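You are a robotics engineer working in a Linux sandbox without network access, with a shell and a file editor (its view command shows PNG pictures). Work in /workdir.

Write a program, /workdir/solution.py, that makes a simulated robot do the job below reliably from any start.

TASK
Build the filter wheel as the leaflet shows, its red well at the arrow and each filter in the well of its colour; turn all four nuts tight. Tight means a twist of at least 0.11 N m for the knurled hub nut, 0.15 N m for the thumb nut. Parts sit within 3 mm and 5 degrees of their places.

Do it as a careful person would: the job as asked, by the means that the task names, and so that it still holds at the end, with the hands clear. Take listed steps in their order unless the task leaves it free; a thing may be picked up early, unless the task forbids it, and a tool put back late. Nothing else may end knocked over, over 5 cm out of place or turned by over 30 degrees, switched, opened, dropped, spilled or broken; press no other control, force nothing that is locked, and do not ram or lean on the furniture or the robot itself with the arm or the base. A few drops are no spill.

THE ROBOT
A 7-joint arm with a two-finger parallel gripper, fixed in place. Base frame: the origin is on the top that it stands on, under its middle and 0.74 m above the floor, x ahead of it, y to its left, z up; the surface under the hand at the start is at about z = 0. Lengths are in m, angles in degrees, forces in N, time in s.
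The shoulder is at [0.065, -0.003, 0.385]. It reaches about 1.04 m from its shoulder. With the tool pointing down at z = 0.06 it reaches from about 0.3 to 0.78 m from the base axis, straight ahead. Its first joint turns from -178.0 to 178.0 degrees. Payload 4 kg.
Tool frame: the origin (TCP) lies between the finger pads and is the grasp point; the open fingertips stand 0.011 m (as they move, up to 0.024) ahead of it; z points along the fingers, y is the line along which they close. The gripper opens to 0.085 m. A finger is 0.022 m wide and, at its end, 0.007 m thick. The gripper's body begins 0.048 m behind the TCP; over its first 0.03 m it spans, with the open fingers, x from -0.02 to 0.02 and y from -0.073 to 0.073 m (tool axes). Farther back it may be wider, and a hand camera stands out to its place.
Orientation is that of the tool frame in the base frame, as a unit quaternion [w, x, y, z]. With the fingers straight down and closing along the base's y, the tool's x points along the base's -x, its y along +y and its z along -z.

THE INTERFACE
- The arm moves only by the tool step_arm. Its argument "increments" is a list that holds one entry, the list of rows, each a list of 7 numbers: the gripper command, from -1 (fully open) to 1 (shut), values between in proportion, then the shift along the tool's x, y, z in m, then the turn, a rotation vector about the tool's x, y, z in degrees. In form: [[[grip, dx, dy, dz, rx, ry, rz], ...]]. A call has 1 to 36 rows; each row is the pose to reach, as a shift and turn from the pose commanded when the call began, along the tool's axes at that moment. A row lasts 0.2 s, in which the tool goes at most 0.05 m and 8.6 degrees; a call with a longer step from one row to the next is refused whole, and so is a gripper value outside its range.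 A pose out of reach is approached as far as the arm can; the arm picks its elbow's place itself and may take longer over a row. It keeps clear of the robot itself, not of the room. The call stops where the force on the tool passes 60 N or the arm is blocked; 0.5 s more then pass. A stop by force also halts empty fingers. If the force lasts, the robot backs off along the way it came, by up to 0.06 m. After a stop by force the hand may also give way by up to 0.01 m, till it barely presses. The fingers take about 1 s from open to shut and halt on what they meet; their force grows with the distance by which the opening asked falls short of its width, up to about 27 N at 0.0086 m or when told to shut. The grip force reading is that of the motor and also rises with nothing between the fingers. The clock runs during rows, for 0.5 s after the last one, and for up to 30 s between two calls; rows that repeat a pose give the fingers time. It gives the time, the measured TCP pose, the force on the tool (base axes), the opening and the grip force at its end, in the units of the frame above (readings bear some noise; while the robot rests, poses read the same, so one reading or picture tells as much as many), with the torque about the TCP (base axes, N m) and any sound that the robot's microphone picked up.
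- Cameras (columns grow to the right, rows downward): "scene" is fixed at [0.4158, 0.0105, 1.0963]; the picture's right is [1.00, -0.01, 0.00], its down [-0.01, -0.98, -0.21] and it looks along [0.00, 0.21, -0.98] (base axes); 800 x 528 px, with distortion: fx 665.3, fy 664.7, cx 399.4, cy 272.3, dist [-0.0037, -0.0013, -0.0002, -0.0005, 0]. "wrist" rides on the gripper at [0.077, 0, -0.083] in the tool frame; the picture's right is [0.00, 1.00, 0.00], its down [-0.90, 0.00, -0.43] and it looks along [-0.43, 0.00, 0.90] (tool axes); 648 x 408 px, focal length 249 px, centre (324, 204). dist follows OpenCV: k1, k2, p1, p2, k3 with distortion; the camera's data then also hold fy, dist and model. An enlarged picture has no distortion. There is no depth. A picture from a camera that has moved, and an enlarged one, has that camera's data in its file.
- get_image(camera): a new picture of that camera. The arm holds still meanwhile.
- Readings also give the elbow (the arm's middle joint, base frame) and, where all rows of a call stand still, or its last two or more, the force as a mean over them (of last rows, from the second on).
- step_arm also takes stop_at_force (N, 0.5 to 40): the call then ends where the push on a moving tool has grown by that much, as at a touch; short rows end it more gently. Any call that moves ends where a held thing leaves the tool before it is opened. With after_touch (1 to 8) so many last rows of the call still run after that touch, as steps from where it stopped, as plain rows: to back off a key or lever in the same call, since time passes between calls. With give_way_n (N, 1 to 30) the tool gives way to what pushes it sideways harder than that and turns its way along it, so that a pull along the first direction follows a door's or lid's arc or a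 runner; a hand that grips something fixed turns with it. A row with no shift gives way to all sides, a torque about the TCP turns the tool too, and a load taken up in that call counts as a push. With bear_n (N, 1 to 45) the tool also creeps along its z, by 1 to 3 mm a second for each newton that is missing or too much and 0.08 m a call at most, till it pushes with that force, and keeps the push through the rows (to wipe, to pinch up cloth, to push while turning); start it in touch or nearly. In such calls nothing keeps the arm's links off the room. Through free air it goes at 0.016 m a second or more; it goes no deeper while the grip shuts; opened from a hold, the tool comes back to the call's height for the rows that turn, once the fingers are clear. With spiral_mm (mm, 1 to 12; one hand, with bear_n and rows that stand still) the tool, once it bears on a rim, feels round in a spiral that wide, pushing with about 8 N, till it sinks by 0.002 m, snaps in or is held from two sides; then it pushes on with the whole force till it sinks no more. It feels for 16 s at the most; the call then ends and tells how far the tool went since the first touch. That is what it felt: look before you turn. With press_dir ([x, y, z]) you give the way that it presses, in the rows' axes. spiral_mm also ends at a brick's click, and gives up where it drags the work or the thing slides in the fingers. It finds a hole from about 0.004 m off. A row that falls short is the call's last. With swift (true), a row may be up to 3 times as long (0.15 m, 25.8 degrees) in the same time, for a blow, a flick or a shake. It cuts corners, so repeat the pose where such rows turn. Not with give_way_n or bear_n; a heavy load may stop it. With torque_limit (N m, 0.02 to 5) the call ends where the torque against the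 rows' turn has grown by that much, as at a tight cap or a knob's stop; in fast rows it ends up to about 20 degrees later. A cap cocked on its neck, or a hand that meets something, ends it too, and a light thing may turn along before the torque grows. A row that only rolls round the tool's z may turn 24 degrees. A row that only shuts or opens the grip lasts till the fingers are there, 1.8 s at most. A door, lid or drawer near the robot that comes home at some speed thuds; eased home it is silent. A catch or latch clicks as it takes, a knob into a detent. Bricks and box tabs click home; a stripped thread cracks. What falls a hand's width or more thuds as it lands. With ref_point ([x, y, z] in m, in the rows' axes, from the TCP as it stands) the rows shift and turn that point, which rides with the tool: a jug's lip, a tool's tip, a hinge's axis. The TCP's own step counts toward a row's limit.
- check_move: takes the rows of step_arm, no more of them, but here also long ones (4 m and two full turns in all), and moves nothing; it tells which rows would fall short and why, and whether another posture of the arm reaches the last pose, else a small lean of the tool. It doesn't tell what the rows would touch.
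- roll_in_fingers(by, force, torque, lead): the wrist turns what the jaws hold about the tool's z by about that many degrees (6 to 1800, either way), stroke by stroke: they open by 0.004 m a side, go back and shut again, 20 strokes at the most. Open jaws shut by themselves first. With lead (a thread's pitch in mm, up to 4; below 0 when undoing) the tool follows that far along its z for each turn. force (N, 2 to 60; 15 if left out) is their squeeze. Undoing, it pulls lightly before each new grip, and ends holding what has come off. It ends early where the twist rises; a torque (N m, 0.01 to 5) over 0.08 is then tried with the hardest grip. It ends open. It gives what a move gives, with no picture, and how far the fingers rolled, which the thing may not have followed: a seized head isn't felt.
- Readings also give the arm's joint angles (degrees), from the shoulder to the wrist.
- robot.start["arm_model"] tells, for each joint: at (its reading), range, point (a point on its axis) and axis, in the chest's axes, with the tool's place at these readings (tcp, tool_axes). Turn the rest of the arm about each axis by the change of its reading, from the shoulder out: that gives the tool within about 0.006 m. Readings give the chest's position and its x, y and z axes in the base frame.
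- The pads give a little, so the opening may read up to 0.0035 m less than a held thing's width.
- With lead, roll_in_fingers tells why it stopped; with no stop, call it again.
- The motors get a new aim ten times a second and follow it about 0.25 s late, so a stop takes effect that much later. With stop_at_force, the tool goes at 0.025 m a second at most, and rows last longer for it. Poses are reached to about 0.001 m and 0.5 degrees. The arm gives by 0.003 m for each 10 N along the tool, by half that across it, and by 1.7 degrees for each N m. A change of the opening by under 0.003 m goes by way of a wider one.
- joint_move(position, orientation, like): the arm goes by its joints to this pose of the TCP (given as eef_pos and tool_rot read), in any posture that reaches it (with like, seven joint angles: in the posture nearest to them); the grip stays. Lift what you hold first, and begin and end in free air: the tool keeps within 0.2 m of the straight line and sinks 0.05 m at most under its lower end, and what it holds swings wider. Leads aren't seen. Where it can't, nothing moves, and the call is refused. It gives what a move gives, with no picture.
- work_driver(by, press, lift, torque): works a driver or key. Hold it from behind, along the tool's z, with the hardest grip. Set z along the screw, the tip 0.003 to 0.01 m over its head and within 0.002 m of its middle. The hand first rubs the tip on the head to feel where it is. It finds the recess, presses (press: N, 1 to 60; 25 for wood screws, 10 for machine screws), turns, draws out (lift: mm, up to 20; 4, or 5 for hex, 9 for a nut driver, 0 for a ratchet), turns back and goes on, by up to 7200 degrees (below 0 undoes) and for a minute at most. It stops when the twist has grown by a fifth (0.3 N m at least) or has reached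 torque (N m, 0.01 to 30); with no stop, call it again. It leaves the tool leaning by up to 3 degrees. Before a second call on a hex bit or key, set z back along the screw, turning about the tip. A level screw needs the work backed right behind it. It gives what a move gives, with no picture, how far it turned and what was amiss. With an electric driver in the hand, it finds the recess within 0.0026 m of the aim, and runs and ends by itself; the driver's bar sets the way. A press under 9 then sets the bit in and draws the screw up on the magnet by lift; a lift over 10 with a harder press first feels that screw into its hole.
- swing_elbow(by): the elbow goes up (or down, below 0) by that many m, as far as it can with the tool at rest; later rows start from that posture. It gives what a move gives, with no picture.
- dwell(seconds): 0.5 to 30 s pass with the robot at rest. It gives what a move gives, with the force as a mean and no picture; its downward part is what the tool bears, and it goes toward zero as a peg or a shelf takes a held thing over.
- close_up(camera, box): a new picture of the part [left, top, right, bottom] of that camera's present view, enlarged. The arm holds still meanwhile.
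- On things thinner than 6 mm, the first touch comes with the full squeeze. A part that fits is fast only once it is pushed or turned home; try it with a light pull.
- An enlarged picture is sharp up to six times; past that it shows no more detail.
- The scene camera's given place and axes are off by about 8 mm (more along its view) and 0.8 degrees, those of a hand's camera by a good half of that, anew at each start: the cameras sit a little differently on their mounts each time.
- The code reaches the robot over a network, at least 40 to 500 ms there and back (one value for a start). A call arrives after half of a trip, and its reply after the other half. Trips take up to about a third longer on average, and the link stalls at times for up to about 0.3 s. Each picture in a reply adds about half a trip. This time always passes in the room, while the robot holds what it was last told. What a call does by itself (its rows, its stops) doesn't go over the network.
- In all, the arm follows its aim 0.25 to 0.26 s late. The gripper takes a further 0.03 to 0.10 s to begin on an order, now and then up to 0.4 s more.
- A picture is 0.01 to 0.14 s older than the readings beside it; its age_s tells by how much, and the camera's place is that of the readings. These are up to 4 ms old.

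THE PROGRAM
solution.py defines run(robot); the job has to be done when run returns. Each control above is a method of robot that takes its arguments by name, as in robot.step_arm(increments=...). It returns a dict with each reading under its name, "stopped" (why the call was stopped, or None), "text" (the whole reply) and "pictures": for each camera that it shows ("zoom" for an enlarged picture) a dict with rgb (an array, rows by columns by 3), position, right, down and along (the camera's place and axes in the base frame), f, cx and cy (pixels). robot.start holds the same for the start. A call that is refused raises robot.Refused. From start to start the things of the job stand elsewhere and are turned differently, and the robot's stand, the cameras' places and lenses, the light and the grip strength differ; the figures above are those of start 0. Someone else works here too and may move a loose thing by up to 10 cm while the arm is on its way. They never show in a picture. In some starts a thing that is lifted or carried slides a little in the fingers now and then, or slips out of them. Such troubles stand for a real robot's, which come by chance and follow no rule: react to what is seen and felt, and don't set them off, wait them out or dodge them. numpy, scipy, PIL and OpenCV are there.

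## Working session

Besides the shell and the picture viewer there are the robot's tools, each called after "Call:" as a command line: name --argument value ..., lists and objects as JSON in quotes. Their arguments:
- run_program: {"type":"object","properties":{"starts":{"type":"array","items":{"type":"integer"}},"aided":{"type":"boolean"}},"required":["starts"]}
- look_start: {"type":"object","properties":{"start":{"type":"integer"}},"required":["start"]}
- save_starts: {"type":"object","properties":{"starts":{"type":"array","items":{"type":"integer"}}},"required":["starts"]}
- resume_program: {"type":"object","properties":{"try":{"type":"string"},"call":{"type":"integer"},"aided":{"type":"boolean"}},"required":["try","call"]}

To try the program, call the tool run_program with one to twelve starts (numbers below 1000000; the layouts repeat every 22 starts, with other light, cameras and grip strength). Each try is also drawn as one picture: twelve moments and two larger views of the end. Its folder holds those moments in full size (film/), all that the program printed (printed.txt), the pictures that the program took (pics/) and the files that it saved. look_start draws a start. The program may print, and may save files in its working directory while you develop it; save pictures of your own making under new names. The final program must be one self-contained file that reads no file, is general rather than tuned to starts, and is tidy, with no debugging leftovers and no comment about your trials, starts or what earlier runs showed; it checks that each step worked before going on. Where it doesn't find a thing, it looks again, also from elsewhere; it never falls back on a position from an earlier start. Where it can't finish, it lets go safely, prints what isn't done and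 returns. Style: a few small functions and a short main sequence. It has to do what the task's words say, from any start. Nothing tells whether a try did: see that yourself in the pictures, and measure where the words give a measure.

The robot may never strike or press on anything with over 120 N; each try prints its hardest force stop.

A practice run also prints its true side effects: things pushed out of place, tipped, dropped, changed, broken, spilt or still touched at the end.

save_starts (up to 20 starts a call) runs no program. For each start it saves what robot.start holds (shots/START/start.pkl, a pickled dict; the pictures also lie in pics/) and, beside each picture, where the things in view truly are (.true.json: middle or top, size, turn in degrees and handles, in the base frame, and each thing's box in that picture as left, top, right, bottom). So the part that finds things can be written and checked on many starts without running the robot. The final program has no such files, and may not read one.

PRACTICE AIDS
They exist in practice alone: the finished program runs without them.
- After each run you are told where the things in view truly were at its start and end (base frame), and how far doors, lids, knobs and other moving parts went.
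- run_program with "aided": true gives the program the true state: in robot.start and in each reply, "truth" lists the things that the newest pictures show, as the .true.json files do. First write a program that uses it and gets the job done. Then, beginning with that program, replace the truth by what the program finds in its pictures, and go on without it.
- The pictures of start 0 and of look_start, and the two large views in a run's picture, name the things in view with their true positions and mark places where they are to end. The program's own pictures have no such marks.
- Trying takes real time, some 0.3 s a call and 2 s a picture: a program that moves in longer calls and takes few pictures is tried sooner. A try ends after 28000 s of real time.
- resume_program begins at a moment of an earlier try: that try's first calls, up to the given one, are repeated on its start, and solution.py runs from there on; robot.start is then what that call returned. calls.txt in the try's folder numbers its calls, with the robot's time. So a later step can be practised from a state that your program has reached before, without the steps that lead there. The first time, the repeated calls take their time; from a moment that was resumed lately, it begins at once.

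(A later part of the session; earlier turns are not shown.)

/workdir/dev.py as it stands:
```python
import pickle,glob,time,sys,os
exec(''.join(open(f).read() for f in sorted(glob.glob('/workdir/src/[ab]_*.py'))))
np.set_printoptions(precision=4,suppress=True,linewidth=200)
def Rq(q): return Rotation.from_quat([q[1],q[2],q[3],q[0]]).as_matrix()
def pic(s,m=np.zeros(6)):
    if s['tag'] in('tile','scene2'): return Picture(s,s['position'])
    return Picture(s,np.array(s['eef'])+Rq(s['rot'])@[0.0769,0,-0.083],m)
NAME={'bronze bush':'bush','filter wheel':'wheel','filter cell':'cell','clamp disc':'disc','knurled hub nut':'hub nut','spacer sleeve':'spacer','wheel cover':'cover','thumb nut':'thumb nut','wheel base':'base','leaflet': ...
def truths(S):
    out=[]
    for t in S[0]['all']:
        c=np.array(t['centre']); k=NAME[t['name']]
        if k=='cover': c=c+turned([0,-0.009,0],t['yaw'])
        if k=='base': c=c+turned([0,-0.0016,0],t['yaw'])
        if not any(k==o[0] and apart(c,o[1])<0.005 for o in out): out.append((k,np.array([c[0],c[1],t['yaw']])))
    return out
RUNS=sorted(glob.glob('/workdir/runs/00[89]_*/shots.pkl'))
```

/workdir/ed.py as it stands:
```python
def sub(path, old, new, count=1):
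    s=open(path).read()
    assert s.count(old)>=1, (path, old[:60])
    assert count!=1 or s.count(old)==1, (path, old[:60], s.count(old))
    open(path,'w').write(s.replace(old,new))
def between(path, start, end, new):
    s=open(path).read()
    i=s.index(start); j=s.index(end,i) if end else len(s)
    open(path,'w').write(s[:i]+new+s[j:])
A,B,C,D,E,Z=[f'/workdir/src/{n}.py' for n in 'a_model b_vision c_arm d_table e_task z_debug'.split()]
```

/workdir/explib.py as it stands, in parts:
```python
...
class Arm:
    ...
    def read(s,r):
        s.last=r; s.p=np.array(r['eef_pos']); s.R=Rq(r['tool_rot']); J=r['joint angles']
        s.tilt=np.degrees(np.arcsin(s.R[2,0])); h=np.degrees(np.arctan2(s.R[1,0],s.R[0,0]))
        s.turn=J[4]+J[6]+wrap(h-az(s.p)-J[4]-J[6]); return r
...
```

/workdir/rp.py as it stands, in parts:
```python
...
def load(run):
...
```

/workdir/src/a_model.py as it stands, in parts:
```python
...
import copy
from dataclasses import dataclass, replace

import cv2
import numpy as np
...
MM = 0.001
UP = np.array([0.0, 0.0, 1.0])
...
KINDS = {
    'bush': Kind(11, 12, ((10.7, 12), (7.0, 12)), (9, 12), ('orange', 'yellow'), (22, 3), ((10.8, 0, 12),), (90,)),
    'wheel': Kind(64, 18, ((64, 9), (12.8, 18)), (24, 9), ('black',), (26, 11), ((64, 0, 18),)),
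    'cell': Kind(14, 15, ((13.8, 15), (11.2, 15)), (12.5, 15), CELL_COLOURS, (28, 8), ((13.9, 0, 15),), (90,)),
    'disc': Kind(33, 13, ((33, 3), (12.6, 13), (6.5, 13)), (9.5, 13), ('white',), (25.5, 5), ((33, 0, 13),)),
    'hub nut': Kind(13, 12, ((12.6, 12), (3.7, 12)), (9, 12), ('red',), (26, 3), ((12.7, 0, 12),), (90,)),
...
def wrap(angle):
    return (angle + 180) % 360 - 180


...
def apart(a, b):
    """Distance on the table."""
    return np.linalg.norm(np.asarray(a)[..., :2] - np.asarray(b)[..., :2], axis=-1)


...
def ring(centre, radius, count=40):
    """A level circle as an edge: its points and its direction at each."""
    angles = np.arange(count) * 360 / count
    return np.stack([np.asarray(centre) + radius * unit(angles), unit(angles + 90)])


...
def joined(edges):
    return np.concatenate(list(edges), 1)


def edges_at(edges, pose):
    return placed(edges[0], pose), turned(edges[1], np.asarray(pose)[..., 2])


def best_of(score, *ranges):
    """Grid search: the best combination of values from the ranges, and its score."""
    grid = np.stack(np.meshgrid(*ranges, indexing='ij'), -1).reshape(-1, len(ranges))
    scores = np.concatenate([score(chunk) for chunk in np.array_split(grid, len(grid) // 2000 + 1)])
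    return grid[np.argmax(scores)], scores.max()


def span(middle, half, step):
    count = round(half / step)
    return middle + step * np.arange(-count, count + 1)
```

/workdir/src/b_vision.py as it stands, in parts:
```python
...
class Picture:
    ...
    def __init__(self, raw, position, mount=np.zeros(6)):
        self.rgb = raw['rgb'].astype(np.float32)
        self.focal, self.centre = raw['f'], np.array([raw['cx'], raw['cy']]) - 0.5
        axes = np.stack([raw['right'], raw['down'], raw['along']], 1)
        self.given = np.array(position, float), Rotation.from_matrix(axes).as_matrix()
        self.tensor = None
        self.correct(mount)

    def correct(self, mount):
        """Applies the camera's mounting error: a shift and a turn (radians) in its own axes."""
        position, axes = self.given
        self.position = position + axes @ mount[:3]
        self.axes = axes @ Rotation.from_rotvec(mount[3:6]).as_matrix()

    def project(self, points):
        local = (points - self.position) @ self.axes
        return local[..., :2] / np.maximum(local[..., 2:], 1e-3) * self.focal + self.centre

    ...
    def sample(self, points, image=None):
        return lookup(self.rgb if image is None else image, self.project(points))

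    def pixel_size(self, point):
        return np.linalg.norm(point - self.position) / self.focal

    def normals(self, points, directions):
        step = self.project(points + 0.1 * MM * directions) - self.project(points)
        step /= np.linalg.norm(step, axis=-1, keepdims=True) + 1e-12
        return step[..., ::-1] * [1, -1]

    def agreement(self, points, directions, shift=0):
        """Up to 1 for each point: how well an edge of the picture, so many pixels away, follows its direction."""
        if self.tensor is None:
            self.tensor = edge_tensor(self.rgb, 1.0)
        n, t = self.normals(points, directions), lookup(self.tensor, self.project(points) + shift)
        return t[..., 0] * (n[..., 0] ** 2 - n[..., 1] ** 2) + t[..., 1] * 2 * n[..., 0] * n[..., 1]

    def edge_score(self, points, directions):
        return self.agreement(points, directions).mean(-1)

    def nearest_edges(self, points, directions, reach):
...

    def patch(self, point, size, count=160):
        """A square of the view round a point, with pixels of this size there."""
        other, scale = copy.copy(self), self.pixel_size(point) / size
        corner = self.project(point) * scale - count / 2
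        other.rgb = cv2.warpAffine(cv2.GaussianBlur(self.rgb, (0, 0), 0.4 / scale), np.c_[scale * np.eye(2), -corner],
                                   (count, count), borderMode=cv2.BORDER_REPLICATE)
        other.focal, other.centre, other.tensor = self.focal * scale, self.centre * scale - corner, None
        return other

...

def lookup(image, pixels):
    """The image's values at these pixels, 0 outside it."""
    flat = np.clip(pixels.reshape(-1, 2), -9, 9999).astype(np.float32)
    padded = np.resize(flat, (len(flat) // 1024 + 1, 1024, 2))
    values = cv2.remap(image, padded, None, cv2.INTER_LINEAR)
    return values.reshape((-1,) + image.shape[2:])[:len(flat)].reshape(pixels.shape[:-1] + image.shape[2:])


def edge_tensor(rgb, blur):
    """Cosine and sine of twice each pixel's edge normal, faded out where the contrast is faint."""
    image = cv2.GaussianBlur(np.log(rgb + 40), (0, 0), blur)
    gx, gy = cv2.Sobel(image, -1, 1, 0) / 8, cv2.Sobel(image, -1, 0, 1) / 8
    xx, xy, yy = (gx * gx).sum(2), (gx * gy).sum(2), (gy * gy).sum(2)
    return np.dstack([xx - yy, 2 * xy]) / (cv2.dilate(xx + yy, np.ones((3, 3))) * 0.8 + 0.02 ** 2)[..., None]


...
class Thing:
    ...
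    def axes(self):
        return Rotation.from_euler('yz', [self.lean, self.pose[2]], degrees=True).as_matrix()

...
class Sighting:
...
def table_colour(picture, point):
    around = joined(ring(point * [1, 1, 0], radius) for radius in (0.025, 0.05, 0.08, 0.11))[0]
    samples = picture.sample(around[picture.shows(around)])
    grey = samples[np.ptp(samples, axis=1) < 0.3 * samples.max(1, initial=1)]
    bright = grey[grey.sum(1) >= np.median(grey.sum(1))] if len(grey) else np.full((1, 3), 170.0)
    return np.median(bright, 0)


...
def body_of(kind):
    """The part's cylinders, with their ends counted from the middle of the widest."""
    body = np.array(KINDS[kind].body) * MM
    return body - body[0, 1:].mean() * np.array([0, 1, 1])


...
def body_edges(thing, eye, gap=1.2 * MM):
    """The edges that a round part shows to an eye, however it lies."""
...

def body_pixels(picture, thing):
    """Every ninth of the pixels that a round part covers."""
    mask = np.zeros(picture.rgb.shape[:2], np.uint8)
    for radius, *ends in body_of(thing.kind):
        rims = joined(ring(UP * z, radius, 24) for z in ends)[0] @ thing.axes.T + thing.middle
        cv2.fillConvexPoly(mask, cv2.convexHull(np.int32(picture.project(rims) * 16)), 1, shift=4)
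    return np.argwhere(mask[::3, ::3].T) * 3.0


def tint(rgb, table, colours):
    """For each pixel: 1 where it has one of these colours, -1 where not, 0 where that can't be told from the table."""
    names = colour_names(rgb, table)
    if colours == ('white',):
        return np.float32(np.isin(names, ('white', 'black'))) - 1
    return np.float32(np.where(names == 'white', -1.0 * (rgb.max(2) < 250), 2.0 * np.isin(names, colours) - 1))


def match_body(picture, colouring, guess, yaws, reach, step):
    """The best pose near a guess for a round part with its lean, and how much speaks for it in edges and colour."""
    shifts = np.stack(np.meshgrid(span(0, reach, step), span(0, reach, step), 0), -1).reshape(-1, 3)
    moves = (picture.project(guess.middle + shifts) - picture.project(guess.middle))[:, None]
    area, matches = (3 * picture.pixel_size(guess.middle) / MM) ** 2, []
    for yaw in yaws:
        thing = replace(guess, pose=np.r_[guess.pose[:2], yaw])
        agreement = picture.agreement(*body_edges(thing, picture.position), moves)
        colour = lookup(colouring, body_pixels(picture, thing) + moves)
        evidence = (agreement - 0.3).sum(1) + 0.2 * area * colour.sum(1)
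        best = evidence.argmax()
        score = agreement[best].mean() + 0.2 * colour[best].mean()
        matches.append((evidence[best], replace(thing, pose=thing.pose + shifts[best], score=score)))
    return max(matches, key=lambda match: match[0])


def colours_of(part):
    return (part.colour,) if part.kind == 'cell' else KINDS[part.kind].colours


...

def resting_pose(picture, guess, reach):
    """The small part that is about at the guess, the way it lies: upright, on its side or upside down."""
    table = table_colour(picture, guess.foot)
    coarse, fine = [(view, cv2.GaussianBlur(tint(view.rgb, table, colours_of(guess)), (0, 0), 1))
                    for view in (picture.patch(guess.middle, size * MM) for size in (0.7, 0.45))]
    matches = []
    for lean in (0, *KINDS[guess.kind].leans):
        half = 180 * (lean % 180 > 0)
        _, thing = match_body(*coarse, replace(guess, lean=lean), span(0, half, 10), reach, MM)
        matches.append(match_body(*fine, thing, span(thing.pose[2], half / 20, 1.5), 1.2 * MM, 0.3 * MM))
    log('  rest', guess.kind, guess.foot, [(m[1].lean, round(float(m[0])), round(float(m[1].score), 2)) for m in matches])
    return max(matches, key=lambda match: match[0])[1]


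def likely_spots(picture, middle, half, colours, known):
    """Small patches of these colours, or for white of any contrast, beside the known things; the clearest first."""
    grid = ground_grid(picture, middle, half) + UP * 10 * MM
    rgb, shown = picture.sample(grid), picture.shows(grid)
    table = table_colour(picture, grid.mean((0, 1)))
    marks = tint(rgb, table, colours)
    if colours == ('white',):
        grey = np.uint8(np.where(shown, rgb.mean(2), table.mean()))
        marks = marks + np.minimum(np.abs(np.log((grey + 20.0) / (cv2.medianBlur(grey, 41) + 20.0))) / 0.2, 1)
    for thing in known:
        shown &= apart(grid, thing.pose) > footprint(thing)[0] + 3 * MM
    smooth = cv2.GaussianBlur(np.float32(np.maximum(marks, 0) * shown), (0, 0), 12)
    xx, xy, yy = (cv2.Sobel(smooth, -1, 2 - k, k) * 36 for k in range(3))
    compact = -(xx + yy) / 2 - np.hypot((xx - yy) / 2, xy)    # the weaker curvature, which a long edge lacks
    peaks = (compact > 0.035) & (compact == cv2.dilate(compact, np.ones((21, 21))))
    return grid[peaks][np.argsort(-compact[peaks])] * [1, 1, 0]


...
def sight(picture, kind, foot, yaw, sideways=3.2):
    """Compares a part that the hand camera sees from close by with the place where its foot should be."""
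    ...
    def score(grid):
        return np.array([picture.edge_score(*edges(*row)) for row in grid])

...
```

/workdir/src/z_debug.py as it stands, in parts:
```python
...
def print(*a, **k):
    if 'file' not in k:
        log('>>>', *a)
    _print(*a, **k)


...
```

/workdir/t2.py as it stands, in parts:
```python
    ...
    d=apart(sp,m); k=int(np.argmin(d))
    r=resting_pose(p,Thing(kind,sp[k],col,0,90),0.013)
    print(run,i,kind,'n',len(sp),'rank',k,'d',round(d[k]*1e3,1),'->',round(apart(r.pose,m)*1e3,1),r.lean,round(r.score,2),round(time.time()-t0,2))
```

View /workdir/v/a.png

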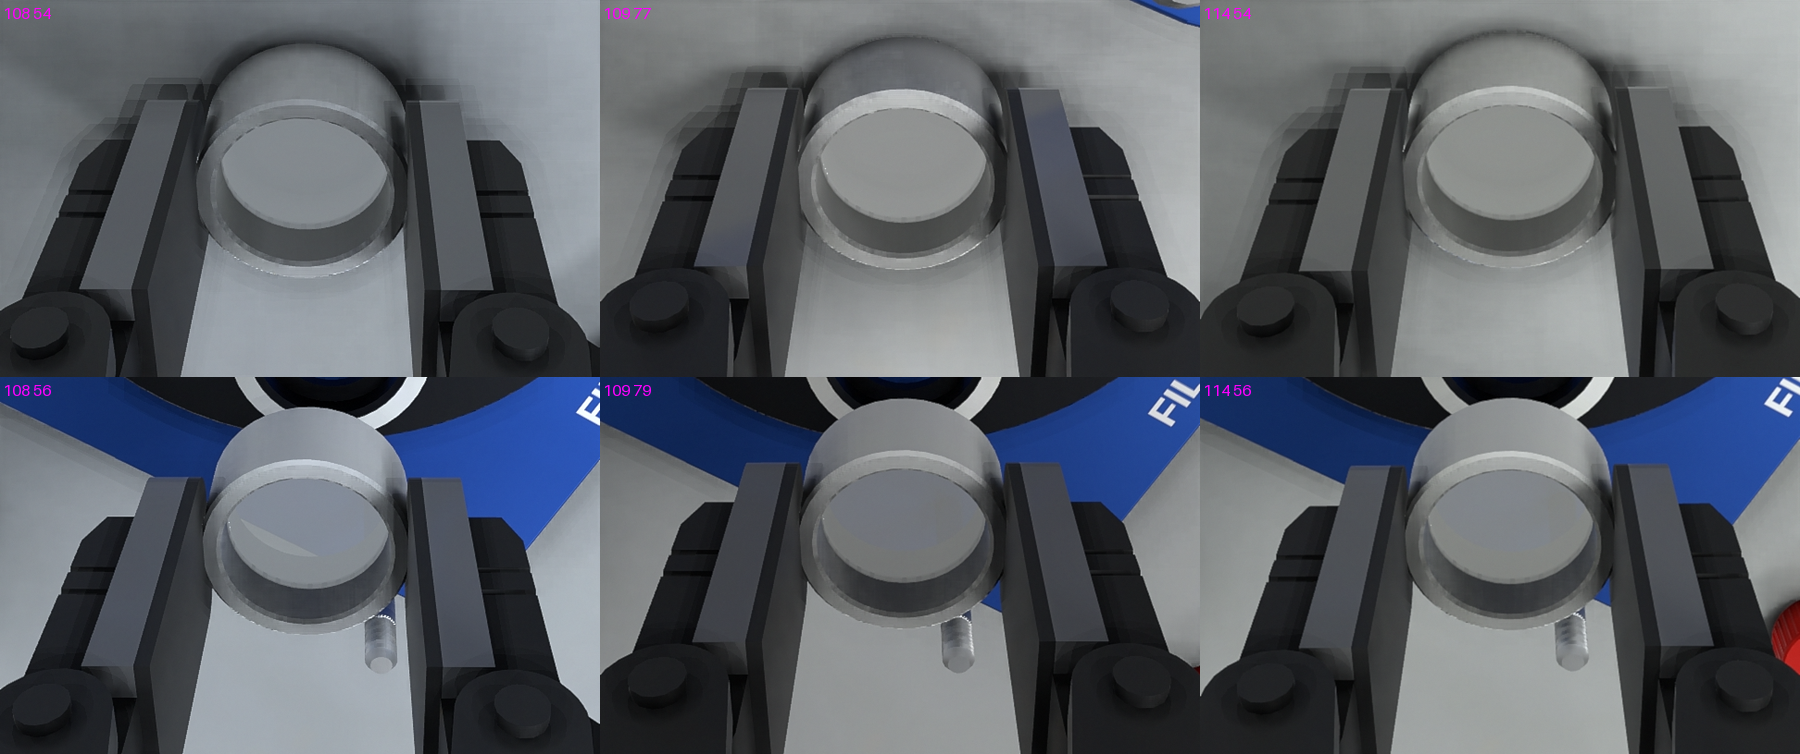

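```bash
cd /workdir && cp -r src old/src_run021 && python3 t2.py > v/t2_old.txt; cat v/t2_old.txt
cat > t3.py <<'E'
# re-run resting_pose on the enlarged pictures of logged runs
exec(open('rp.py').read())
log=lambda *a:None
import collections
stats=collections.defaultdict(list); t0=time.time(); n=0
for d in sorted(glob.glob('runs/021_*')+glob.glob('runs/017_*')):
    P=load(d.split('/')[1])
    for l in open(d+'/log.txt'):
        m=re.match(r'\[\d+/(\d+)\] located (bush|cell|hub nut|spacer|thumb nut) (\w+) \[[^\]]*\] \[([^\]]*)\] \S+ lean (\S+) floor (\S+)',l)
        if not m: continue
        i,kind,col=int(m[1]),m[2],m[3]; pose=np.array(m[4].split(),float)*[1e-3,1e-3,1]; lean=float(m[5]); floor=float(m[6])
        n+=1
        if lean==0 and n%3: continue
        g=Thing(kind,pose*[1,1,0]+[0.003,-0.002,0],col,0,0,floor)
        t1=time.time(); r=resting_pose([P(i)],g,rests(kind),0.009); t1=time.time()-t1
        dy=wrap(r.pose[2]-pose[2]) if kind=='thumb nut' else wrap(2*(r.pose[2]-pose[2]))/2
        stats[kind+(' white' if col=='white' and kind=='cell' else ''),lean].append(r.score)
        if r.lean!=lean or apart(r.pose,pose)>0.0008 or (lean%180 and abs(dy)>4): print(d,i,kind,col,lean,'->',r.lean,round(apart(r.pose,pose)*1e3,1),round(dy),round(r.score,2),round(t1,2))
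for k,v in sorted(stats.items()): print(k,len(v),np.round(np.percentile(v,[0,10,50]),2))
print(time.time()-t0)
E
cat > e1.py <<'E'
from ed import *
sub(A,"(26, 11), ((64, 0, 18),)),","(26, 11), ((64, 0, 9.3), (12.8, 9.3, 18))),")
sub(A,"(25.5, 5), ((33, 0, 13),)),","(25.5, 5), ((33, 0, 3), (12.6, 3, 13))),")
sub(A,'''def best_of(score, *ranges):
    """Grid search: the best combination of values from the ranges, and its score."""
    grid = np.stack(np.meshgrid(*ranges, indexing='ij'), -1).reshape(-1, len(ranges))
''','''def combinations(*ranges):
    return np.stack(np.meshgrid(*ranges, indexing='ij'), -1).reshape(-1, len(ranges))


def best_of(score, *ranges):
    """Grid search: the best combination of values from the ranges, and its score."""
    grid = combinations(*ranges)
''')
sub(B,'''    def agreement(self, points, directions, shift=0):
        """Up to 1 for each point: how well an edge of the picture, so many pixels away, follows its direction."""
        if self.tensor is None:
            self.tensor = edge_tensor(self.rgb, 1.0)
        n, t = self.normals(points, directions), lookup(self.tensor, self.project(points) + shift)
        return t[..., 0] * (n[..., 0] ** 2 - n[..., 1] ** 2) + t[..., 1] * 2 * n[..., 0] * n[..., 1]

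    def edge_score(self, points, directions):
        return self.agreement(points, directions).mean(-1)
''','''    def expected_tensor(self, points, directions):
        x, y = np.moveaxis(self.normals(points, directions), -1, 0)
        return np.stack([x * x - y * y, 2 * x * y], -1)

    def edge_score(self, points, directions):
        """Up to 1: how well the picture's edges follow these directions at these points."""
        return (self.sample(points, self.tensor) * self.expected_tensor(points, directions)).sum(-1).mean(-1)
''')
sub(B,'''        self.tensor = None
        self.correct(mount)
''','''        self.correct(mount)

    @cached_property
    def tensor(self):
        return edge_tensor(self.rgb, 1.0)
''')
sub(A,"from dataclasses import dataclass, replace\n","from dataclasses import dataclass, replace\nfrom functools import cached_property\n")
between(B,"    def patch(self","def lookup",'''    def with_pixels(self, rgb):
        other = copy.copy(self)
        other.rgb = rgb
        vars(other).pop('tensor', None)
        return other

    def patch(self, point, size, count=160):
        """A square of the view round a point, with pixels of this size there."""
        scale = self.pixel_size(point) / size
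        corner = self.project(point) * scale - count / 2
        other = self.with_pixels(cv2.warpAffine(cv2.GaussianBlur(self.rgb, (0, 0), 0.4 / scale), np.c_[scale * np.eye(2), -corner],
                                                (count, count), borderMode=cv2.BORDER_REPLICATE))
        other.focal, other.centre = self.focal * scale, self.centre * scale - corner
        return other

    def blue_only(self):
        """The same view with nothing but how much bluer than red each pixel is."""
        return self.with_pixels(np.dstack([0.3 * (self.rgb[..., 2] - self.rgb[..., 0])] * 3))


''')
sub(B,"grey = samples[np.ptp(samples, axis=1) < 0.3 * samples.max(1, initial=1)]","grey = samples[(np.ptp(samples, axis=1) < 0.3 * samples.max(1, initial=1)) & (samples.sum(1) > 180)]")
between(B,"def body_pixels","def tint","")
between(B,"def match_body","def colours_of",'''def body_maps(picture, colouring, thing):
    """For a round part with its middle at any pixel of a patch: the evidence in edges and colour, and the score."""
    size = picture.pixel_size(thing.middle)
    half = int(1.2 * np.hypot(KINDS[thing.kind].radius, KINDS[thing.kind].height / 2) * MM / size) + 4
    corner, kernels = picture.project(thing.middle) - half, np.zeros((3, 2 * half + 1, 2 * half + 1), np.float32)
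    edges = body_edges(thing, picture.position)
    columns, rows = np.clip(np.int32(picture.project(edges[0]) - corner + 0.5), 0, 2 * half).T
    np.add.at(kernels, (slice(2), rows, columns), picture.expected_tensor(*edges).T)
    for radius, *ends in body_of(thing.kind):
        rims = joined(ring(UP * z, radius, 24) for z in ends)[0] @ thing.axes.T + thing.middle
        cv2.fillConvexPoly(kernels[2], cv2.convexHull(np.int32((picture.project(rims) - corner) * 16)), 1, shift=4)
    cosine, sine, colour = (cv2.filter2D(plane, -1, kernel, borderType=cv2.BORDER_CONSTANT)
                            for plane, kernel in zip([*cv2.split(picture.tensor), colouring], kernels))
    return np.float32(np.dstack([cosine + sine - 0.3 * len(rows) + 0.2 * (size / MM) ** 2 * colour,
                                 (cosine + sine) / len(rows) + 0.2 * colour / kernels[2].sum()]))


def match_body(views, guess, yaws, shifts):
    """The best of these yaws and shifts for a round part with its lean; and the evidence for it."""
    matches = []
    for yaw in yaws:
        thing = replace(guess, pose=np.r_[guess.pose[:2], yaw])
        evidence, scores = np.mean([picture.sample(thing.middle + shifts, body_maps(picture, colouring, thing))
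                                    for picture, colouring in views], 0).T
        x, y, z = shifts[evidence.argmax()]
        best = replace(thing, pose=thing.pose + [x, y, 0], floor=thing.floor + z, score=scores[evidence.argmax()])
        matches.append((evidence.max(), best))
    return max(matches, key=lambda match: match[0])


''')
between(B,"def resting_pose","def likely_spots",'''def rests(kind):
    return 0, *KINDS[kind].leans


def resting_pose(pictures, guess, leans, shifts):
    """The small part that is at one of these shifts from the guess, the way it lies. Two views also tell its height."""
    coarse, fine = [[(view, cv2.GaussianBlur(tint(view.rgb, table_colour(picture, guess.foot), colours_of(guess)), (0, 0), 1))
                     for picture in pictures for view in [picture.patch(guess.middle, size * MM)]] for size in (0.7, 0.45)]
    nudges = combinations(span(0, 1.2, 0.3), span(0, 1.2, 0.3), span(0, 2 * (len(pictures) > 1), 0.5)) * MM
    matches = []
    for lean in leans:
        half = 180 * (lean % 180 > 0)
        _, thing = match_body(coarse, replace(guess, lean=lean), span(0, half, 10), shifts)
        matches.append(match_body(fine, thing, span(thing.pose[2], half / 20, 1.5), nudges))
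    log('  rest', guess.kind, guess.foot, [(m[1].lean, round(float(m[0])), round(float(m[1].score), 2)) for m in matches])
    return max(matches, key=lambda match: match[0])[1]


def around(reach, depth=0):
    """Shifts up to so many mm to the sides, and up or down."""
    return combinations(span(0, reach, 1), span(0, reach, 1), span(0, depth, 2)) * MM


''')
E
python3 e1.py; sed -i 's/resting_pose(\[P(i)\],g,rests(kind),0.009)/resting_pose([P(i)],g,rests(kind),around(9))/' t3.py; sed -i 's/resting_pose(p,Thing(kind,sp\[k\],col,0,90),0.013)/resting_pose([p],Thing(kind,sp[k],col,0,90),rests(kind),around(13))/' t2.py; python3 t2.py; python3 t3.py
```

```text
017_start211 20 thumb nut n 2 rank 0 d 2.4 -> 0.9 90 0.92 1.35
017_start204 94 thumb nut n 2 rank 1 d 4.6 -> 2.6 90 0.84 1.42
017_start206 41 thumb nut n 2 rank 0 d 2.4 -> 1.3 180 0.85 1.38
017_start209 100 thumb nut n 1 rank 0 d 3.0 -> 0.5 90 0.88 1.13
017_start200 19 spacer n 8 rank 0 d 12.6 -> 2.1 90 0.55 0.65
017_start204 82 spacer n 11 rank 3 d 7.0 -> 1.7 90 0.73 0.68
017_start205 29 spacer n 6 rank 0 d 6.6 -> 1.8 90 0.57 0.66
017_start202 21 hub nut n 2 rank 0 d 1.6 -> 0.9 90 1.14 0.36
017_start207 49 spacer n 14 rank 1 d 10.8 -> 2.8 90 0.71 0.48
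017_start209 85 spacer n 10 rank 7 d 7.0 -> 6.3 90 0.71 0.44
017_start201 19 cell n 6 rank 0 d 5.3 -> 0.9 90 0.96 0.45
017_start208 33 cell n 14 rank 0 d 3.0 -> 2.0 90 0.75 0.42
017_start204 24 bush n 5 rank 0 d 2.8 -> 1.8 90 0.86 0.35
017_start202 72 bush n 1 rank 0 d 0.8 -> 0.9 90 0.9 0.38
017_start211 20 thumb nut n 2 rank 0 d 2.4 -> 0.8 90 0.91 1.14
017_start204 94 thumb nut n 2 rank 1 d 4.6 -> 2.4 90 0.82 1.2
017_start206 41 thumb nut n 2 rank 0 d 2.4 -> 1.3 180 0.85 1.34
017_start209 100 thumb nut n 1 rank 0 d 3.0 -> 0.4 90 0.86 1.28
017_start200 19 spacer n 8 rank 0 d 12.6 -> 2.1 90 0.55 0.74
017_start204 82 spacer n 11 rank 3 d 7.0 -> 1.7 90 0.71 0.64
017_start205 29 spacer n 6 rank 0 d 6.6 -> 1.8 90 0.56 0.72
017_start202 21 hub nut n 2 rank 0 d 1.6 -> 1.1 90 1.13 0.88
017_start207 49 spacer n 15 rank 1 d 10.8 -> 2.4 90 0.66 0.98
017_start209 85 spacer n 10 rank 7 d 7.0 -> 6.3 90 0.71 0.62
017_start201 19 cell n 6 rank 0 d 5.3 -> 1.3 90 0.96 0.59
017_start208 33 cell n 14 rank 0 d 3.0 -> 1.7 90 0.73 0.57
017_start204 24 bush n 5 rank 0 d 2.8 -> 1.7 90 0.86 0.56
017_start202 72 bush n 1 rank 0 d 0.8 -> 0.9 90 0.9 0.53
runs/017_start200 51 hub nut None 90.0 -> 90 1.6 2 0.99 0.61
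runs/017_start200 53 hub nut None 90.0 -> 90 1.1 0 1.06 0.87
runs/017_start200 59 thumb nut yellow 0.0 -> 0 1.0 0 1.14 1.22
runs/017_start200 72 thumb nut yellow 90.0 -> 90 1.0 0 0.84 1.2
runs/017_start200 74 thumb nut yellow 90.0 -> 90 2.1 0 0.91 1.51
runs/017_start201 16 cell white 0.0 -> 0 1.0 0 0.93 0.8
runs/017_start201 20 cell white 90.0 -> 90 1.4 0 0.98 0.97
runs/017_start201 26 hub nut red 0.0 -> 0 1.8 0 1.04 0.96
runs/017_start201 38 thumb nut yellow 0.0 -> 0 1.4 0 1.04 1.84
runs/017_start201 51 cell yellow 0.0 -> 0 1.5 0 1.17 0.96
runs/017_start202 17 hub nut red 0.0 -> 0 1.0 0 1.04 0.96
runs/017_start202 77 bush yellow 90.0 -> 90 1.0 0 0.93 0.9
runs/017_start202 94 thumb nut yellow 0.0 -> 0 1.0 0 1.07 1.83
runs/017_start202 103 thumb nut yellow 180.0 -> 180 1.0 0 1.04 1.82
runs/017_start202 105 thumb nut yellow 90.0 -> 90 1.2 -2 0.79 1.85
runs/017_start203 21 cell green 0.0 -> 0 1.6 0 0.97 0.99
runs/017_start203 33 hub nut None 40.0 -> 90 1.0 -3 1.05 0.85
runs/017_start203 43 cell white 0.0 -> 0 1.0 0 0.91 0.85
runs/017_start203 55 thumb nut yellow 0.0 -> 0 1.5 0 1.08 1.62
runs/017_start204 20 bush orange 0.0 -> 0 1.7 0 0.84 0.78
runs/017_start204 25 bush orange 90.0 -> 90 1.1 -2 0.94 0.78
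runs/017_start204 29 bush orange 90.0 -> 90 1.4 -2 0.96 0.78
runs/017_start204 41 bush orange 90.0 -> 90 0.9 -2 0.96 0.56
runs/017_start204 45 bush orange 90.0 -> 90 0.9 -2 0.93 0.75
runs/017_start204 49 bush orange 90.0 -> 90 0.9 0 0.97 0.9
runs/017_start204 58 cell white 0.0 -> 0 1.3 0 0.96 0.99
runs/017_start204 70 thumb nut yellow 0.0 -> 0 1.2 0 1.1 1.17
runs/017_start204 93 thumb nut yellow 180.0 -> 180 1.2 0 0.96 1.63
runs/017_start204 96 thumb nut yellow 0.0 -> 0 1.2 0 1.01 1.62
runs/017_start205 26 spacer white 0.0 -> 0 1.4 0 0.63 1.01
runs/017_start205 39 bush orange 0.0 -> 0 1.6 0 0.92 0.78
runs/017_start205 60 thumb nut yellow 90.0 -> 90 1.0 0 0.82 1.65
runs/017_start206 24 cell green 90.0 -> 90 1.4 0 1.1 0.8
runs/017_start206 34 cell white 0.0 -> 0 1.3 0 0.91 0.62
runs/017_start206 47 bush orange 0.0 -> 0 1.8 0 0.92 0.63
runs/017_start206 52 bush orange 90.0 -> 90 1.0 0 0.96 0.54
runs/017_start206 54 bush orange 90.0 -> 90 1.2 0 0.94 0.54
runs/017_start207 16 bush orange 0.0 -> 0 2.3 0 0.93 0.57
runs/017_start207 29 thumb nut yellow 0.0 -> 0 1.0 0 1.1 1.12
runs/017_start207 42 cell yellow 0.0 -> 0 1.3 0 1.14 0.61
runs/017_start207 50 spacer white 90.0 -> 90 1.5 0 0.83 0.62
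runs/017_start208 26 bush orange 0.0 -> 0 1.0 0 0.97 0.6
runs/017_start208 34 cell white 90.0 -> 90 1.2 0 0.81 0.63
runs/017_start208 36 cell white 90.0 -> 90 1.3 -2 0.69 0.64
runs/017_start208 40 cell white 90.0 -> 90 1.0 0 0.76 0.67
runs/017_start208 99 thumb nut yellow 180.0 -> 180 1.7 0 0.96 1.78
runs/017_start208 111 thumb nut yellow 180.0 -> 180 1.8 0 0.98 1.79
runs/017_start209 21 cell white 0.0 -> 0 1.3 0 0.99 0.96
runs/017_start209 46 bush orange 0.0 -> 0 1.4 0 0.87 0.78
runs/017_start209 58 bush orange 0.0 -> 0 1.3 0 0.89 0.73
runs/017_start209 82 spacer white 0.0 -> 0 0.8 0 0.55 0.82
runs/017_start209 86 spacer white 90.0 -> 90 1.3 0 0.77 1.02
runs/017_start209 92 thumb nut yellow 0.0 -> 0 1.5 0 1.21 1.89
runs/017_start209 106 thumb nut yellow 0.0 -> 0 1.0 0 1.04 1.73
runs/017_start212 31 spacer white 90.0 -> 90 1.3 2 0.67 1.06
runs/017_start212 33 spacer white 0.0 -> 0 1.5 0 0.76 1.09
runs/017_start212 46 bush orange 0.0 -> 0 1.7 0 0.9 0.9
runs/021_start220 30 cell green 0.0 -> 0 1.0 0 1.05 0.93
runs/021_start220 51 cell white 0.0 -> 0 1.3 0 0.91 0.96
runs/021_start220 71 cell blue 0.0 -> 0 1.0 0 1.12 0.92
runs/021_start220 102 hub nut red 0.0 -> 0 1.5 0 1.03 0.93
runs/021_start220 132 hub nut red 0.0 -> 0 1.4 0 1.04 0.96
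runs/021_start221 57 cell white 0.0 -> 0 1.2 0 0.92 0.72
runs/021_start221 74 cell purple 0.0 -> 0 1.4 0 1.05 0.87
runs/021_start221 110 spacer white 90.0 -> 90 1.1 0 0.67 0.83
runs/021_start221 114 spacer white 0.0 -> 0 1.2 0 0.71 0.89
runs/021_start221 136 spacer white 90.0 -> 90 1.6 0 0.61 0.93
runs/021_start221 158 thumb nut yellow 0.0 -> 0 1.0 0 1.11 1.75
runs/021_start221 175 thumb nut yellow 0.0 -> 0 1.1 0 1.04 1.81
runs/021_start222 33 cell green 0.0 -> 0 1.0 0 1.07 0.94
runs/021_start222 54 cell yellow 0.0 -> 0 1.0 0 1.08 0.97
runs/021_start222 75 cell purple 0.0 -> 0 1.9 0 1.08 0.91
runs/021_start222 104 hub nut red 0.0 -> 0 1.6 0 1.04 0.92
runs/021_start222 132 spacer white 90.0 -> 90 1.6 -2 0.58 1.37
runs/021_start222 136 spacer white 90.0 -> 90 1.0 0 0.47 0.96
runs/021_start222 152 spacer white 90.0 -> 90 1.5 0 0.47 0.93
runs/021_start223 16 bush orange 0.0 -> 0 1.4 0 0.92 0.83
runs/021_start223 36 cell green 90.0 -> 90 1.3 0 1.0 0.92
runs/021_start223 38 cell green 90.0 -> 90 1.3 0 0.98 0.96
runs/021_start223 56 cell red 0.0 -> 0 1.4 0 1.16 1.03
runs/021_start223 86 cell white 90.0 -> 90 2.1 -2 0.55 1.03
runs/021_start223 95 cell white 90.0 -> 90 1.0 -2 0.62 1.04
runs/021_start223 99 cell white 90.0 -> 90 1.7 0 0.49 0.93
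runs/021_start223 121 cell white 90.0 -> 90 1.1 2 0.57 0.95
runs/021_start223 125 cell white 90.0 -> 90 2.8 0 0.81 1.06
runs/021_start223 152 cell white 90.0 -> 90 1.6 2 0.49 0.97
runs/021_start223 167 cell white 90.0 -> 90 1.1 0 0.58 1.19
runs/021_start223 173 cell white 90.0 -> 90 2.0 0 0.56 0.97
runs/021_start223 190 cell white 90.0 -> 90 1.4 4 0.59 0.87
runs/021_start223 194 cell white 90.0 -> 90 1.1 0 0.76 0.86
runs/021_start224 30 bush orange 0.0 -> 0 1.0 0 0.89 0.89
runs/021_start224 57 cell yellow 0.0 -> 0 2.2 0 1.12 0.95
runs/021_start224 78 cell purple 0.0 -> 0 1.0 0 1.09 1.02
runs/021_start224 104 hub nut red 0.0 -> 0 1.6 0 1.06 1.03
runs/021_start224 125 spacer white 0.0 -> 0 1.3 0 0.6 1.1
runs/021_start224 149 thumb nut yellow 0.0 -> 0 1.2 0 1.06 1.84
runs/021_start224 166 thumb nut yellow 0.0 -> 0 0.8 0 1.15 1.76
runs/021_start225 23 bush orange 90.0 -> 90 1.2 0 0.94 0.92
runs/021_start225 25 bush yellow 90.0 -> 90 1.4 0 1.03 0.87
runs/021_start225 27 bush yellow 90.0 -> 90 1.2 2 0.94 0.82
runs/021_start225 29 bush yellow 90.0 -> 90 1.0 -1 0.94 0.83
runs/021_start225 51 cell green 0.0 -> 0 1.4 0 1.06 1.0
runs/021_start225 72 cell red 0.0 -> 0 1.0 0 1.13 0.94
runs/021_start225 89 cell purple 0.0 -> 0 1.2 0 1.06 0.87
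runs/021_start225 118 spacer white 0.0 -> 0 1.0 0 0.61 0.89
runs/021_start225 134 spacer white 90.0 -> 90 0.9 0 0.67 0.89
runs/021_start225 158 thumb nut yellow 0.0 -> 0 1.4 0 1.1 1.72
runs/021_start225 189 thumb nut yellow 0.0 -> 0 2.1 0 1.16 1.72
runs/021_start225 198 thumb nut yellow 55.0 -> 55 1.2 0 0.91 1.66
runs/021_start225 200 thumb nut yellow 0.0 -> 0 1.2 0 1.09 1.71
runs/021_start226 33 cell green 0.0 -> 0 1.5 0 1.07 0.91
runs/021_start227 38 cell yellow 0.0 -> 0 1.6 0 1.12 0.9
runs/021_start227 59 cell white 0.0 -> 0 1.2 0 0.89 0.86
runs/021_start227 79 cell blue 0.0 -> 0 1.5 0 1.19 0.9
runs/021_start227 111 spacer white 90.0 -> 90 6.6 0 0.57 0.96
runs/021_start227 113 spacer white 90.0 -> 90 1.3 0 0.73 0.97
runs/021_start227 115 spacer white 90.0 -> 90 1.2 0 0.6 1.31
runs/021_start227 117 spacer white 0.0 -> 0 1.8 0 0.7 0.89
runs/021_start227 152 thumb nut yellow 0.0 -> 0 1.2 0 1.22 1.93
runs/021_start227 169 thumb nut yellow 0.0 -> 0 0.8 0 1.08 1.65
runs/021_start227 183 thumb nut yellow 90.0 -> 90 1.6 -2 0.75 1.62
runs/021_start227 185 thumb nut yellow 90.0 -> 90 1.5 0 0.81 1.63
runs/021_start228 23 bush orange 90.0 -> 90 1.2 0 1.0 1.48
runs/021_start229 19 bush orange 0.0 -> 0 1.6 0 0.93 1.59
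runs/021_start230 45 cell green 90.0 -> 90 1.6 2 0.97 1.66
runs/021_start230 47 cell green 90.0 -> 90 1.5 0 1.0 1.54
runs/021_start230 49 cell green 0.0 -> 0 1.2 0 1.08 1.05
runs/021_start230 70 cell white 0.0 -> 0 1.4 0 0.96 1.69
runs/021_start230 87 cell blue 0.0 -> 0 1.2 0 1.13 1.2
runs/021_start230 120 spacer white 0.0 -> 0 1.7 0 0.69 1.02
runs/021_start230 134 spacer white 90.0 -> 90 1.3 0 0.59 1.03
runs/021_start230 136 spacer white 90.0 -> 90 2.3 2 0.5 0.94
runs/021_start230 147 spacer white 90.0 -> 90 1.5 0 0.66 1.06
runs/021_start230 178 thumb nut yellow 0.0 -> 0 1.2 0 1.04 1.7
runs/021_start230 195 thumb nut yellow 0.0 -> 0 1.4 0 1.03 1.67
runs/021_start231 36 bush orange 0.0 -> 0 1.6 0 0.57 0.82
runs/021_start231 48 bush orange 0.0 -> 0 1.1 0 0.57 1.08
runs/021_start231 60 bush orange 0.0 -> 0 2.1 0 0.56 0.82
runs/021_start231 72 bush orange 0.0 -> 0 1.2 0 0.57 0.8
('bush', 0.0) 18 [0.56 0.57 0.9 ]
('bush', 90.0) 17 [0.92 0.93 0.95]
('cell', 0.0) 23 [0.97 1.06 1.09]
('cell', 90.0) 5 [0.97 0.97 1.  ]
('cell white', 0.0) 11 [0.89 0.91 0.93]
('cell white', 90.0) 15 [0.49 0.52 0.62]
('hub nut', 0.0) 7 [1.02 1.03 1.04]
('hub nut', 40.0) 1 [1.05 1.05 1.05]
('hub nut', 90.0) 3 [0.99 1.01 1.06]
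('spacer', 0.0) 12 [0.55 0.56 0.65]
('spacer', 90.0) 18 [0.47 0.48 0.61]
('thumb nut', 0.0) 28 [1.01 1.03 1.09]
('thumb nut', 55.0) 1 [0.91 0.91 0.91]
('thumb nut', 90.0) 6 [0.75 0.77 0.82]
('thumb nut', 180.0) 4 [0.96 0.96 0.97]
184.89751815795898
```

```bash
cd /workdir && cat > t4.py <<'E'
exec(open('rp.py').read())
log=lambda *a:None
for run,i,kind,col,xy in [('021_start222',75,'cell','purple',None),('021_start224',57,'cell','yellow',None),('021_start225',189,'thumb nut','yellow',None),('021_start229',19,'bush','orange',None)]:
    P=load(run); p=P(i)
    l=[l for l in open(P.d+'/log.txt') if f'/{i}] located' in l][0]
    pose=np.array(re.findall(r'\[([^\]]*)\]',l)[2].split(),float)*[1e-3,1e-3,0]
    r=resting_pose([p],Thing(kind,pose+[0.003,-0.002,0],col,0,0),(0,),around(9))
    s=sight(p,kind,r.foot,0)
    print((r.pose-pose)*1e3,s, json.load(open(P.F[i][:-3]+'json'))['position'])
E
python3 t4.py
```

```text
[1.3 1.4 0. ] Sighting(heading=np.float64(-36.705259522508996), score=np.float64(0.5861328820984567), ahead=np.float64(-0.5549025819165173), aside=np.float64(-0.14545147103822606), turn=0.0, pitch=0.0) [0.5763, -0.3806, 0.1936]
[2. 1. 0.] Sighting(heading=np.float64(15.235875176313527), score=np.float64(0.7168900603264947), ahead=np.float64(-0.24421868272507594), aside=np.float64(0.2890016245654203), turn=0.0, pitch=0.0) [0.5989, 0.1474, 0.1999]
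[ 1.3 -1.6  0. ] Sighting(heading=np.float64(31.33915291079117), score=np.float64(0.8014268761483075), ahead=np.float64(-0.04399012971193707), aside=np.float64(0.2911379929786159), turn=0.0, pitch=0.0) [0.7272, 0.4072, 0.1974]
[ 0.  -1.6  0. ] Sighting(heading=np.float64(4.984441767004469), score=np.float64(0.5365181412854914), ahead=np.float64(0.1011798343446917), aside=np.float64(-0.08961598166157993), turn=0.0, pitch=0.0) [0.4352, 0.0311, 0.195]
```

```bash
cd /workdir && cat > t5.py <<'E'
exec(open('rp.py').read())
log=lambda *a:None
for d in sorted(glob.glob('runs/021_*')+glob.glob('runs/017_*')+glob.glob('runs/016_*')):
    P=load(d.split('/')[1])
    for l in open(d+'/log.txt'):
        m=re.match(r'\[\d+/(\d+)\] located hub nut (\w+) \[[^\]]*\] \[([^\]]*)\] \S+( lean (\S+))?',l)
        if not m or m[5] and float(m[5]): continue
        i=int(m[1]); pose=np.array(m[3].split(),float)*[1e-3,1e-3,0]; p=P(i)
        r=resting_pose([p],Thing('hub nut',pose,'red',0),(0,),around(5))
        top=r.foot+UP*12*MM
        def sc(rad): return best_of(lambda poses:p.edge_score(*edges_at(ring(UP*12*MM,rad*MM),poses)),span(r.pose[0],0.7*MM,0.05*MM),span(r.pose[1],0.7*MM,0.05*MM),[0])[1]
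        print(d[5:],i,re.findall(r'hub nut \[[^\]]*\] tilt (\d+)',l),np.round([sc(x) for x in (3.1,3.25,3.4,3.6,3.7,3.8,3.9,4.1,4.2,4.3,4.4)],2))
E
python3 t5.py
```

```text
016_start102 104 [] [0.56 0.71 0.99 0.88 0.82 0.71 0.83 0.45 0.37 0.32 0.29]
016_start103 121 [] [0.61 0.76 1.03 0.98 0.97 1.08 0.98 0.48 0.42 0.38 0.35]
016_start103 125 [] [0.56 0.78 0.96 0.91 0.92 0.85 0.9  0.48 0.4  0.35 0.31]
016_start104 95 [] [0.56 0.69 1.04 0.87 0.85 0.76 1.01 0.45 0.38 0.34 0.28]
016_start105 115 [] [0.59 0.78 1.01 0.89 0.75 0.64 0.77 0.46 0.38 0.33 0.3 ]
016_start106 103 [] [0.56 0.76 1.01 0.85 0.78 0.62 0.78 0.42 0.35 0.31 0.28]
016_start107 87 [] [0.58 0.74 1.   0.86 0.71 0.55 0.91 0.43 0.35 0.29 0.27]
016_start108 96 [] [0.59 0.73 1.03 0.9  0.86 0.77 1.04 0.47 0.38 0.33 0.31]
016_start109 112 [] [0.56 0.72 1.04 0.9  0.86 0.74 0.86 0.45 0.37 0.32 0.29]
016_start111 87 [] [0.55 0.7  1.03 0.94 0.85 0.76 1.02 0.48 0.38 0.34 0.32]
016_start113 84 [] [0.52 0.67 1.06 0.86 0.81 0.67 0.91 0.43 0.36 0.31 0.29]
016_start114 100 [] [0.56 0.73 1.01 0.91 0.91 0.81 0.97 0.47 0.37 0.32 0.31]
017_start200 34 ['0'] [0.58 0.72 1.   0.92 0.88 0.82 1.08 0.47 0.39 0.33 0.3 ]
017_start200 55 ['0'] [0.55 0.7  0.99 0.92 0.88 0.79 1.05 0.47 0.38 0.33 0.3 ]
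017_start201 26 ['0'] [0.52 0.7  1.04 0.87 0.83 0.73 0.99 0.46 0.37 0.32 0.29]
017_start201 30 ['0'] [0.61 0.69 1.06 0.87 0.81 0.71 1.05 0.43 0.35 0.31 0.29]
017_start202 17 ['0'] [0.58 0.79 1.05 0.89 0.88 0.9  1.05 0.5  0.41 0.35 0.31]
017_start203 25 ['0'] [0.55 0.74 1.06 0.9  0.84 0.84 1.05 0.47 0.38 0.34 0.31]
017_start203 35 ['180'] [0.56 0.74 1.06 0.54 0.64 0.64 0.56 0.43 0.47 0.64 0.85]
017_start205 17 ['0'] [0.62 0.89 1.03 0.87 0.9  0.86 1.01 0.48 0.39 0.35 0.34]
017_start205 22 ['0'] [0.59 0.79 1.   0.79 0.75 0.64 0.81 0.41 0.37 0.32 0.27]
017_start208 46 ['0'] [0.65 0.94 0.95 0.81 0.73 0.85 0.73 0.38 0.33 0.3  0.26]
017_start209 25 ['0'] [0.6  0.73 1.04 0.87 0.78 0.7  1.01 0.43 0.35 0.31 0.28]
017_start209 30 ['0'] [0.56 0.76 1.05 0.9  0.78 0.68 0.98 0.44 0.35 0.3  0.28]
021_start220 86 ['0'] [0.59 0.74 1.05 0.93 0.84 0.75 0.99 0.46 0.39 0.35 0.3 ]
021_start220 92 ['180'] [0.59 0.72 1.05 0.64 0.62 0.69 0.65 0.54 0.56 0.74 1.08]
021_start220 102 [] [0.52 0.68 1.02 0.62 0.64 0.69 0.64 0.55 0.52 0.72 1.07]
021_start220 112 ['180'] [0.52 0.66 1.02 0.61 0.62 0.68 0.64 0.56 0.52 0.72 1.08]
021_start220 122 ['180'] [0.59 0.74 1.05 0.63 0.65 0.67 0.62 0.53 0.52 0.68 1.03]
021_start220 132 [] [0.58 0.75 1.05 0.63 0.65 0.68 0.61 0.52 0.53 0.71 1.04]
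021_start221 97 ['0'] [0.64 0.81 1.04 0.95 0.84 0.77 1.01 0.5  0.41 0.34 0.31]
021_start222 104 ['0'] [0.55 0.67 0.99 0.92 0.87 0.79 1.08 0.47 0.38 0.33 0.3 ]
021_start222 111 ['0'] [0.53 0.69 0.99 0.9  0.87 0.77 1.04 0.46 0.38 0.33 0.3 ]
021_start224 104 ['0'] [0.58 0.74 1.01 0.93 0.91 0.88 1.04 0.48 0.4  0.35 0.31]
021_start225 111 ['0'] [0.58 0.81 1.06 0.96 0.86 0.9  1.07 0.48 0.39 0.34 0.31]
021_start227 98 ['0'] [0.62 0.86 0.99 0.93 0.86 0.86 1.04 0.46 0.39 0.34 0.31]
021_start230 106 ['0'] [0.58 0.81 1.03 0.84 0.78 0.65 0.92 0.44 0.37 0.35 0.29]
```

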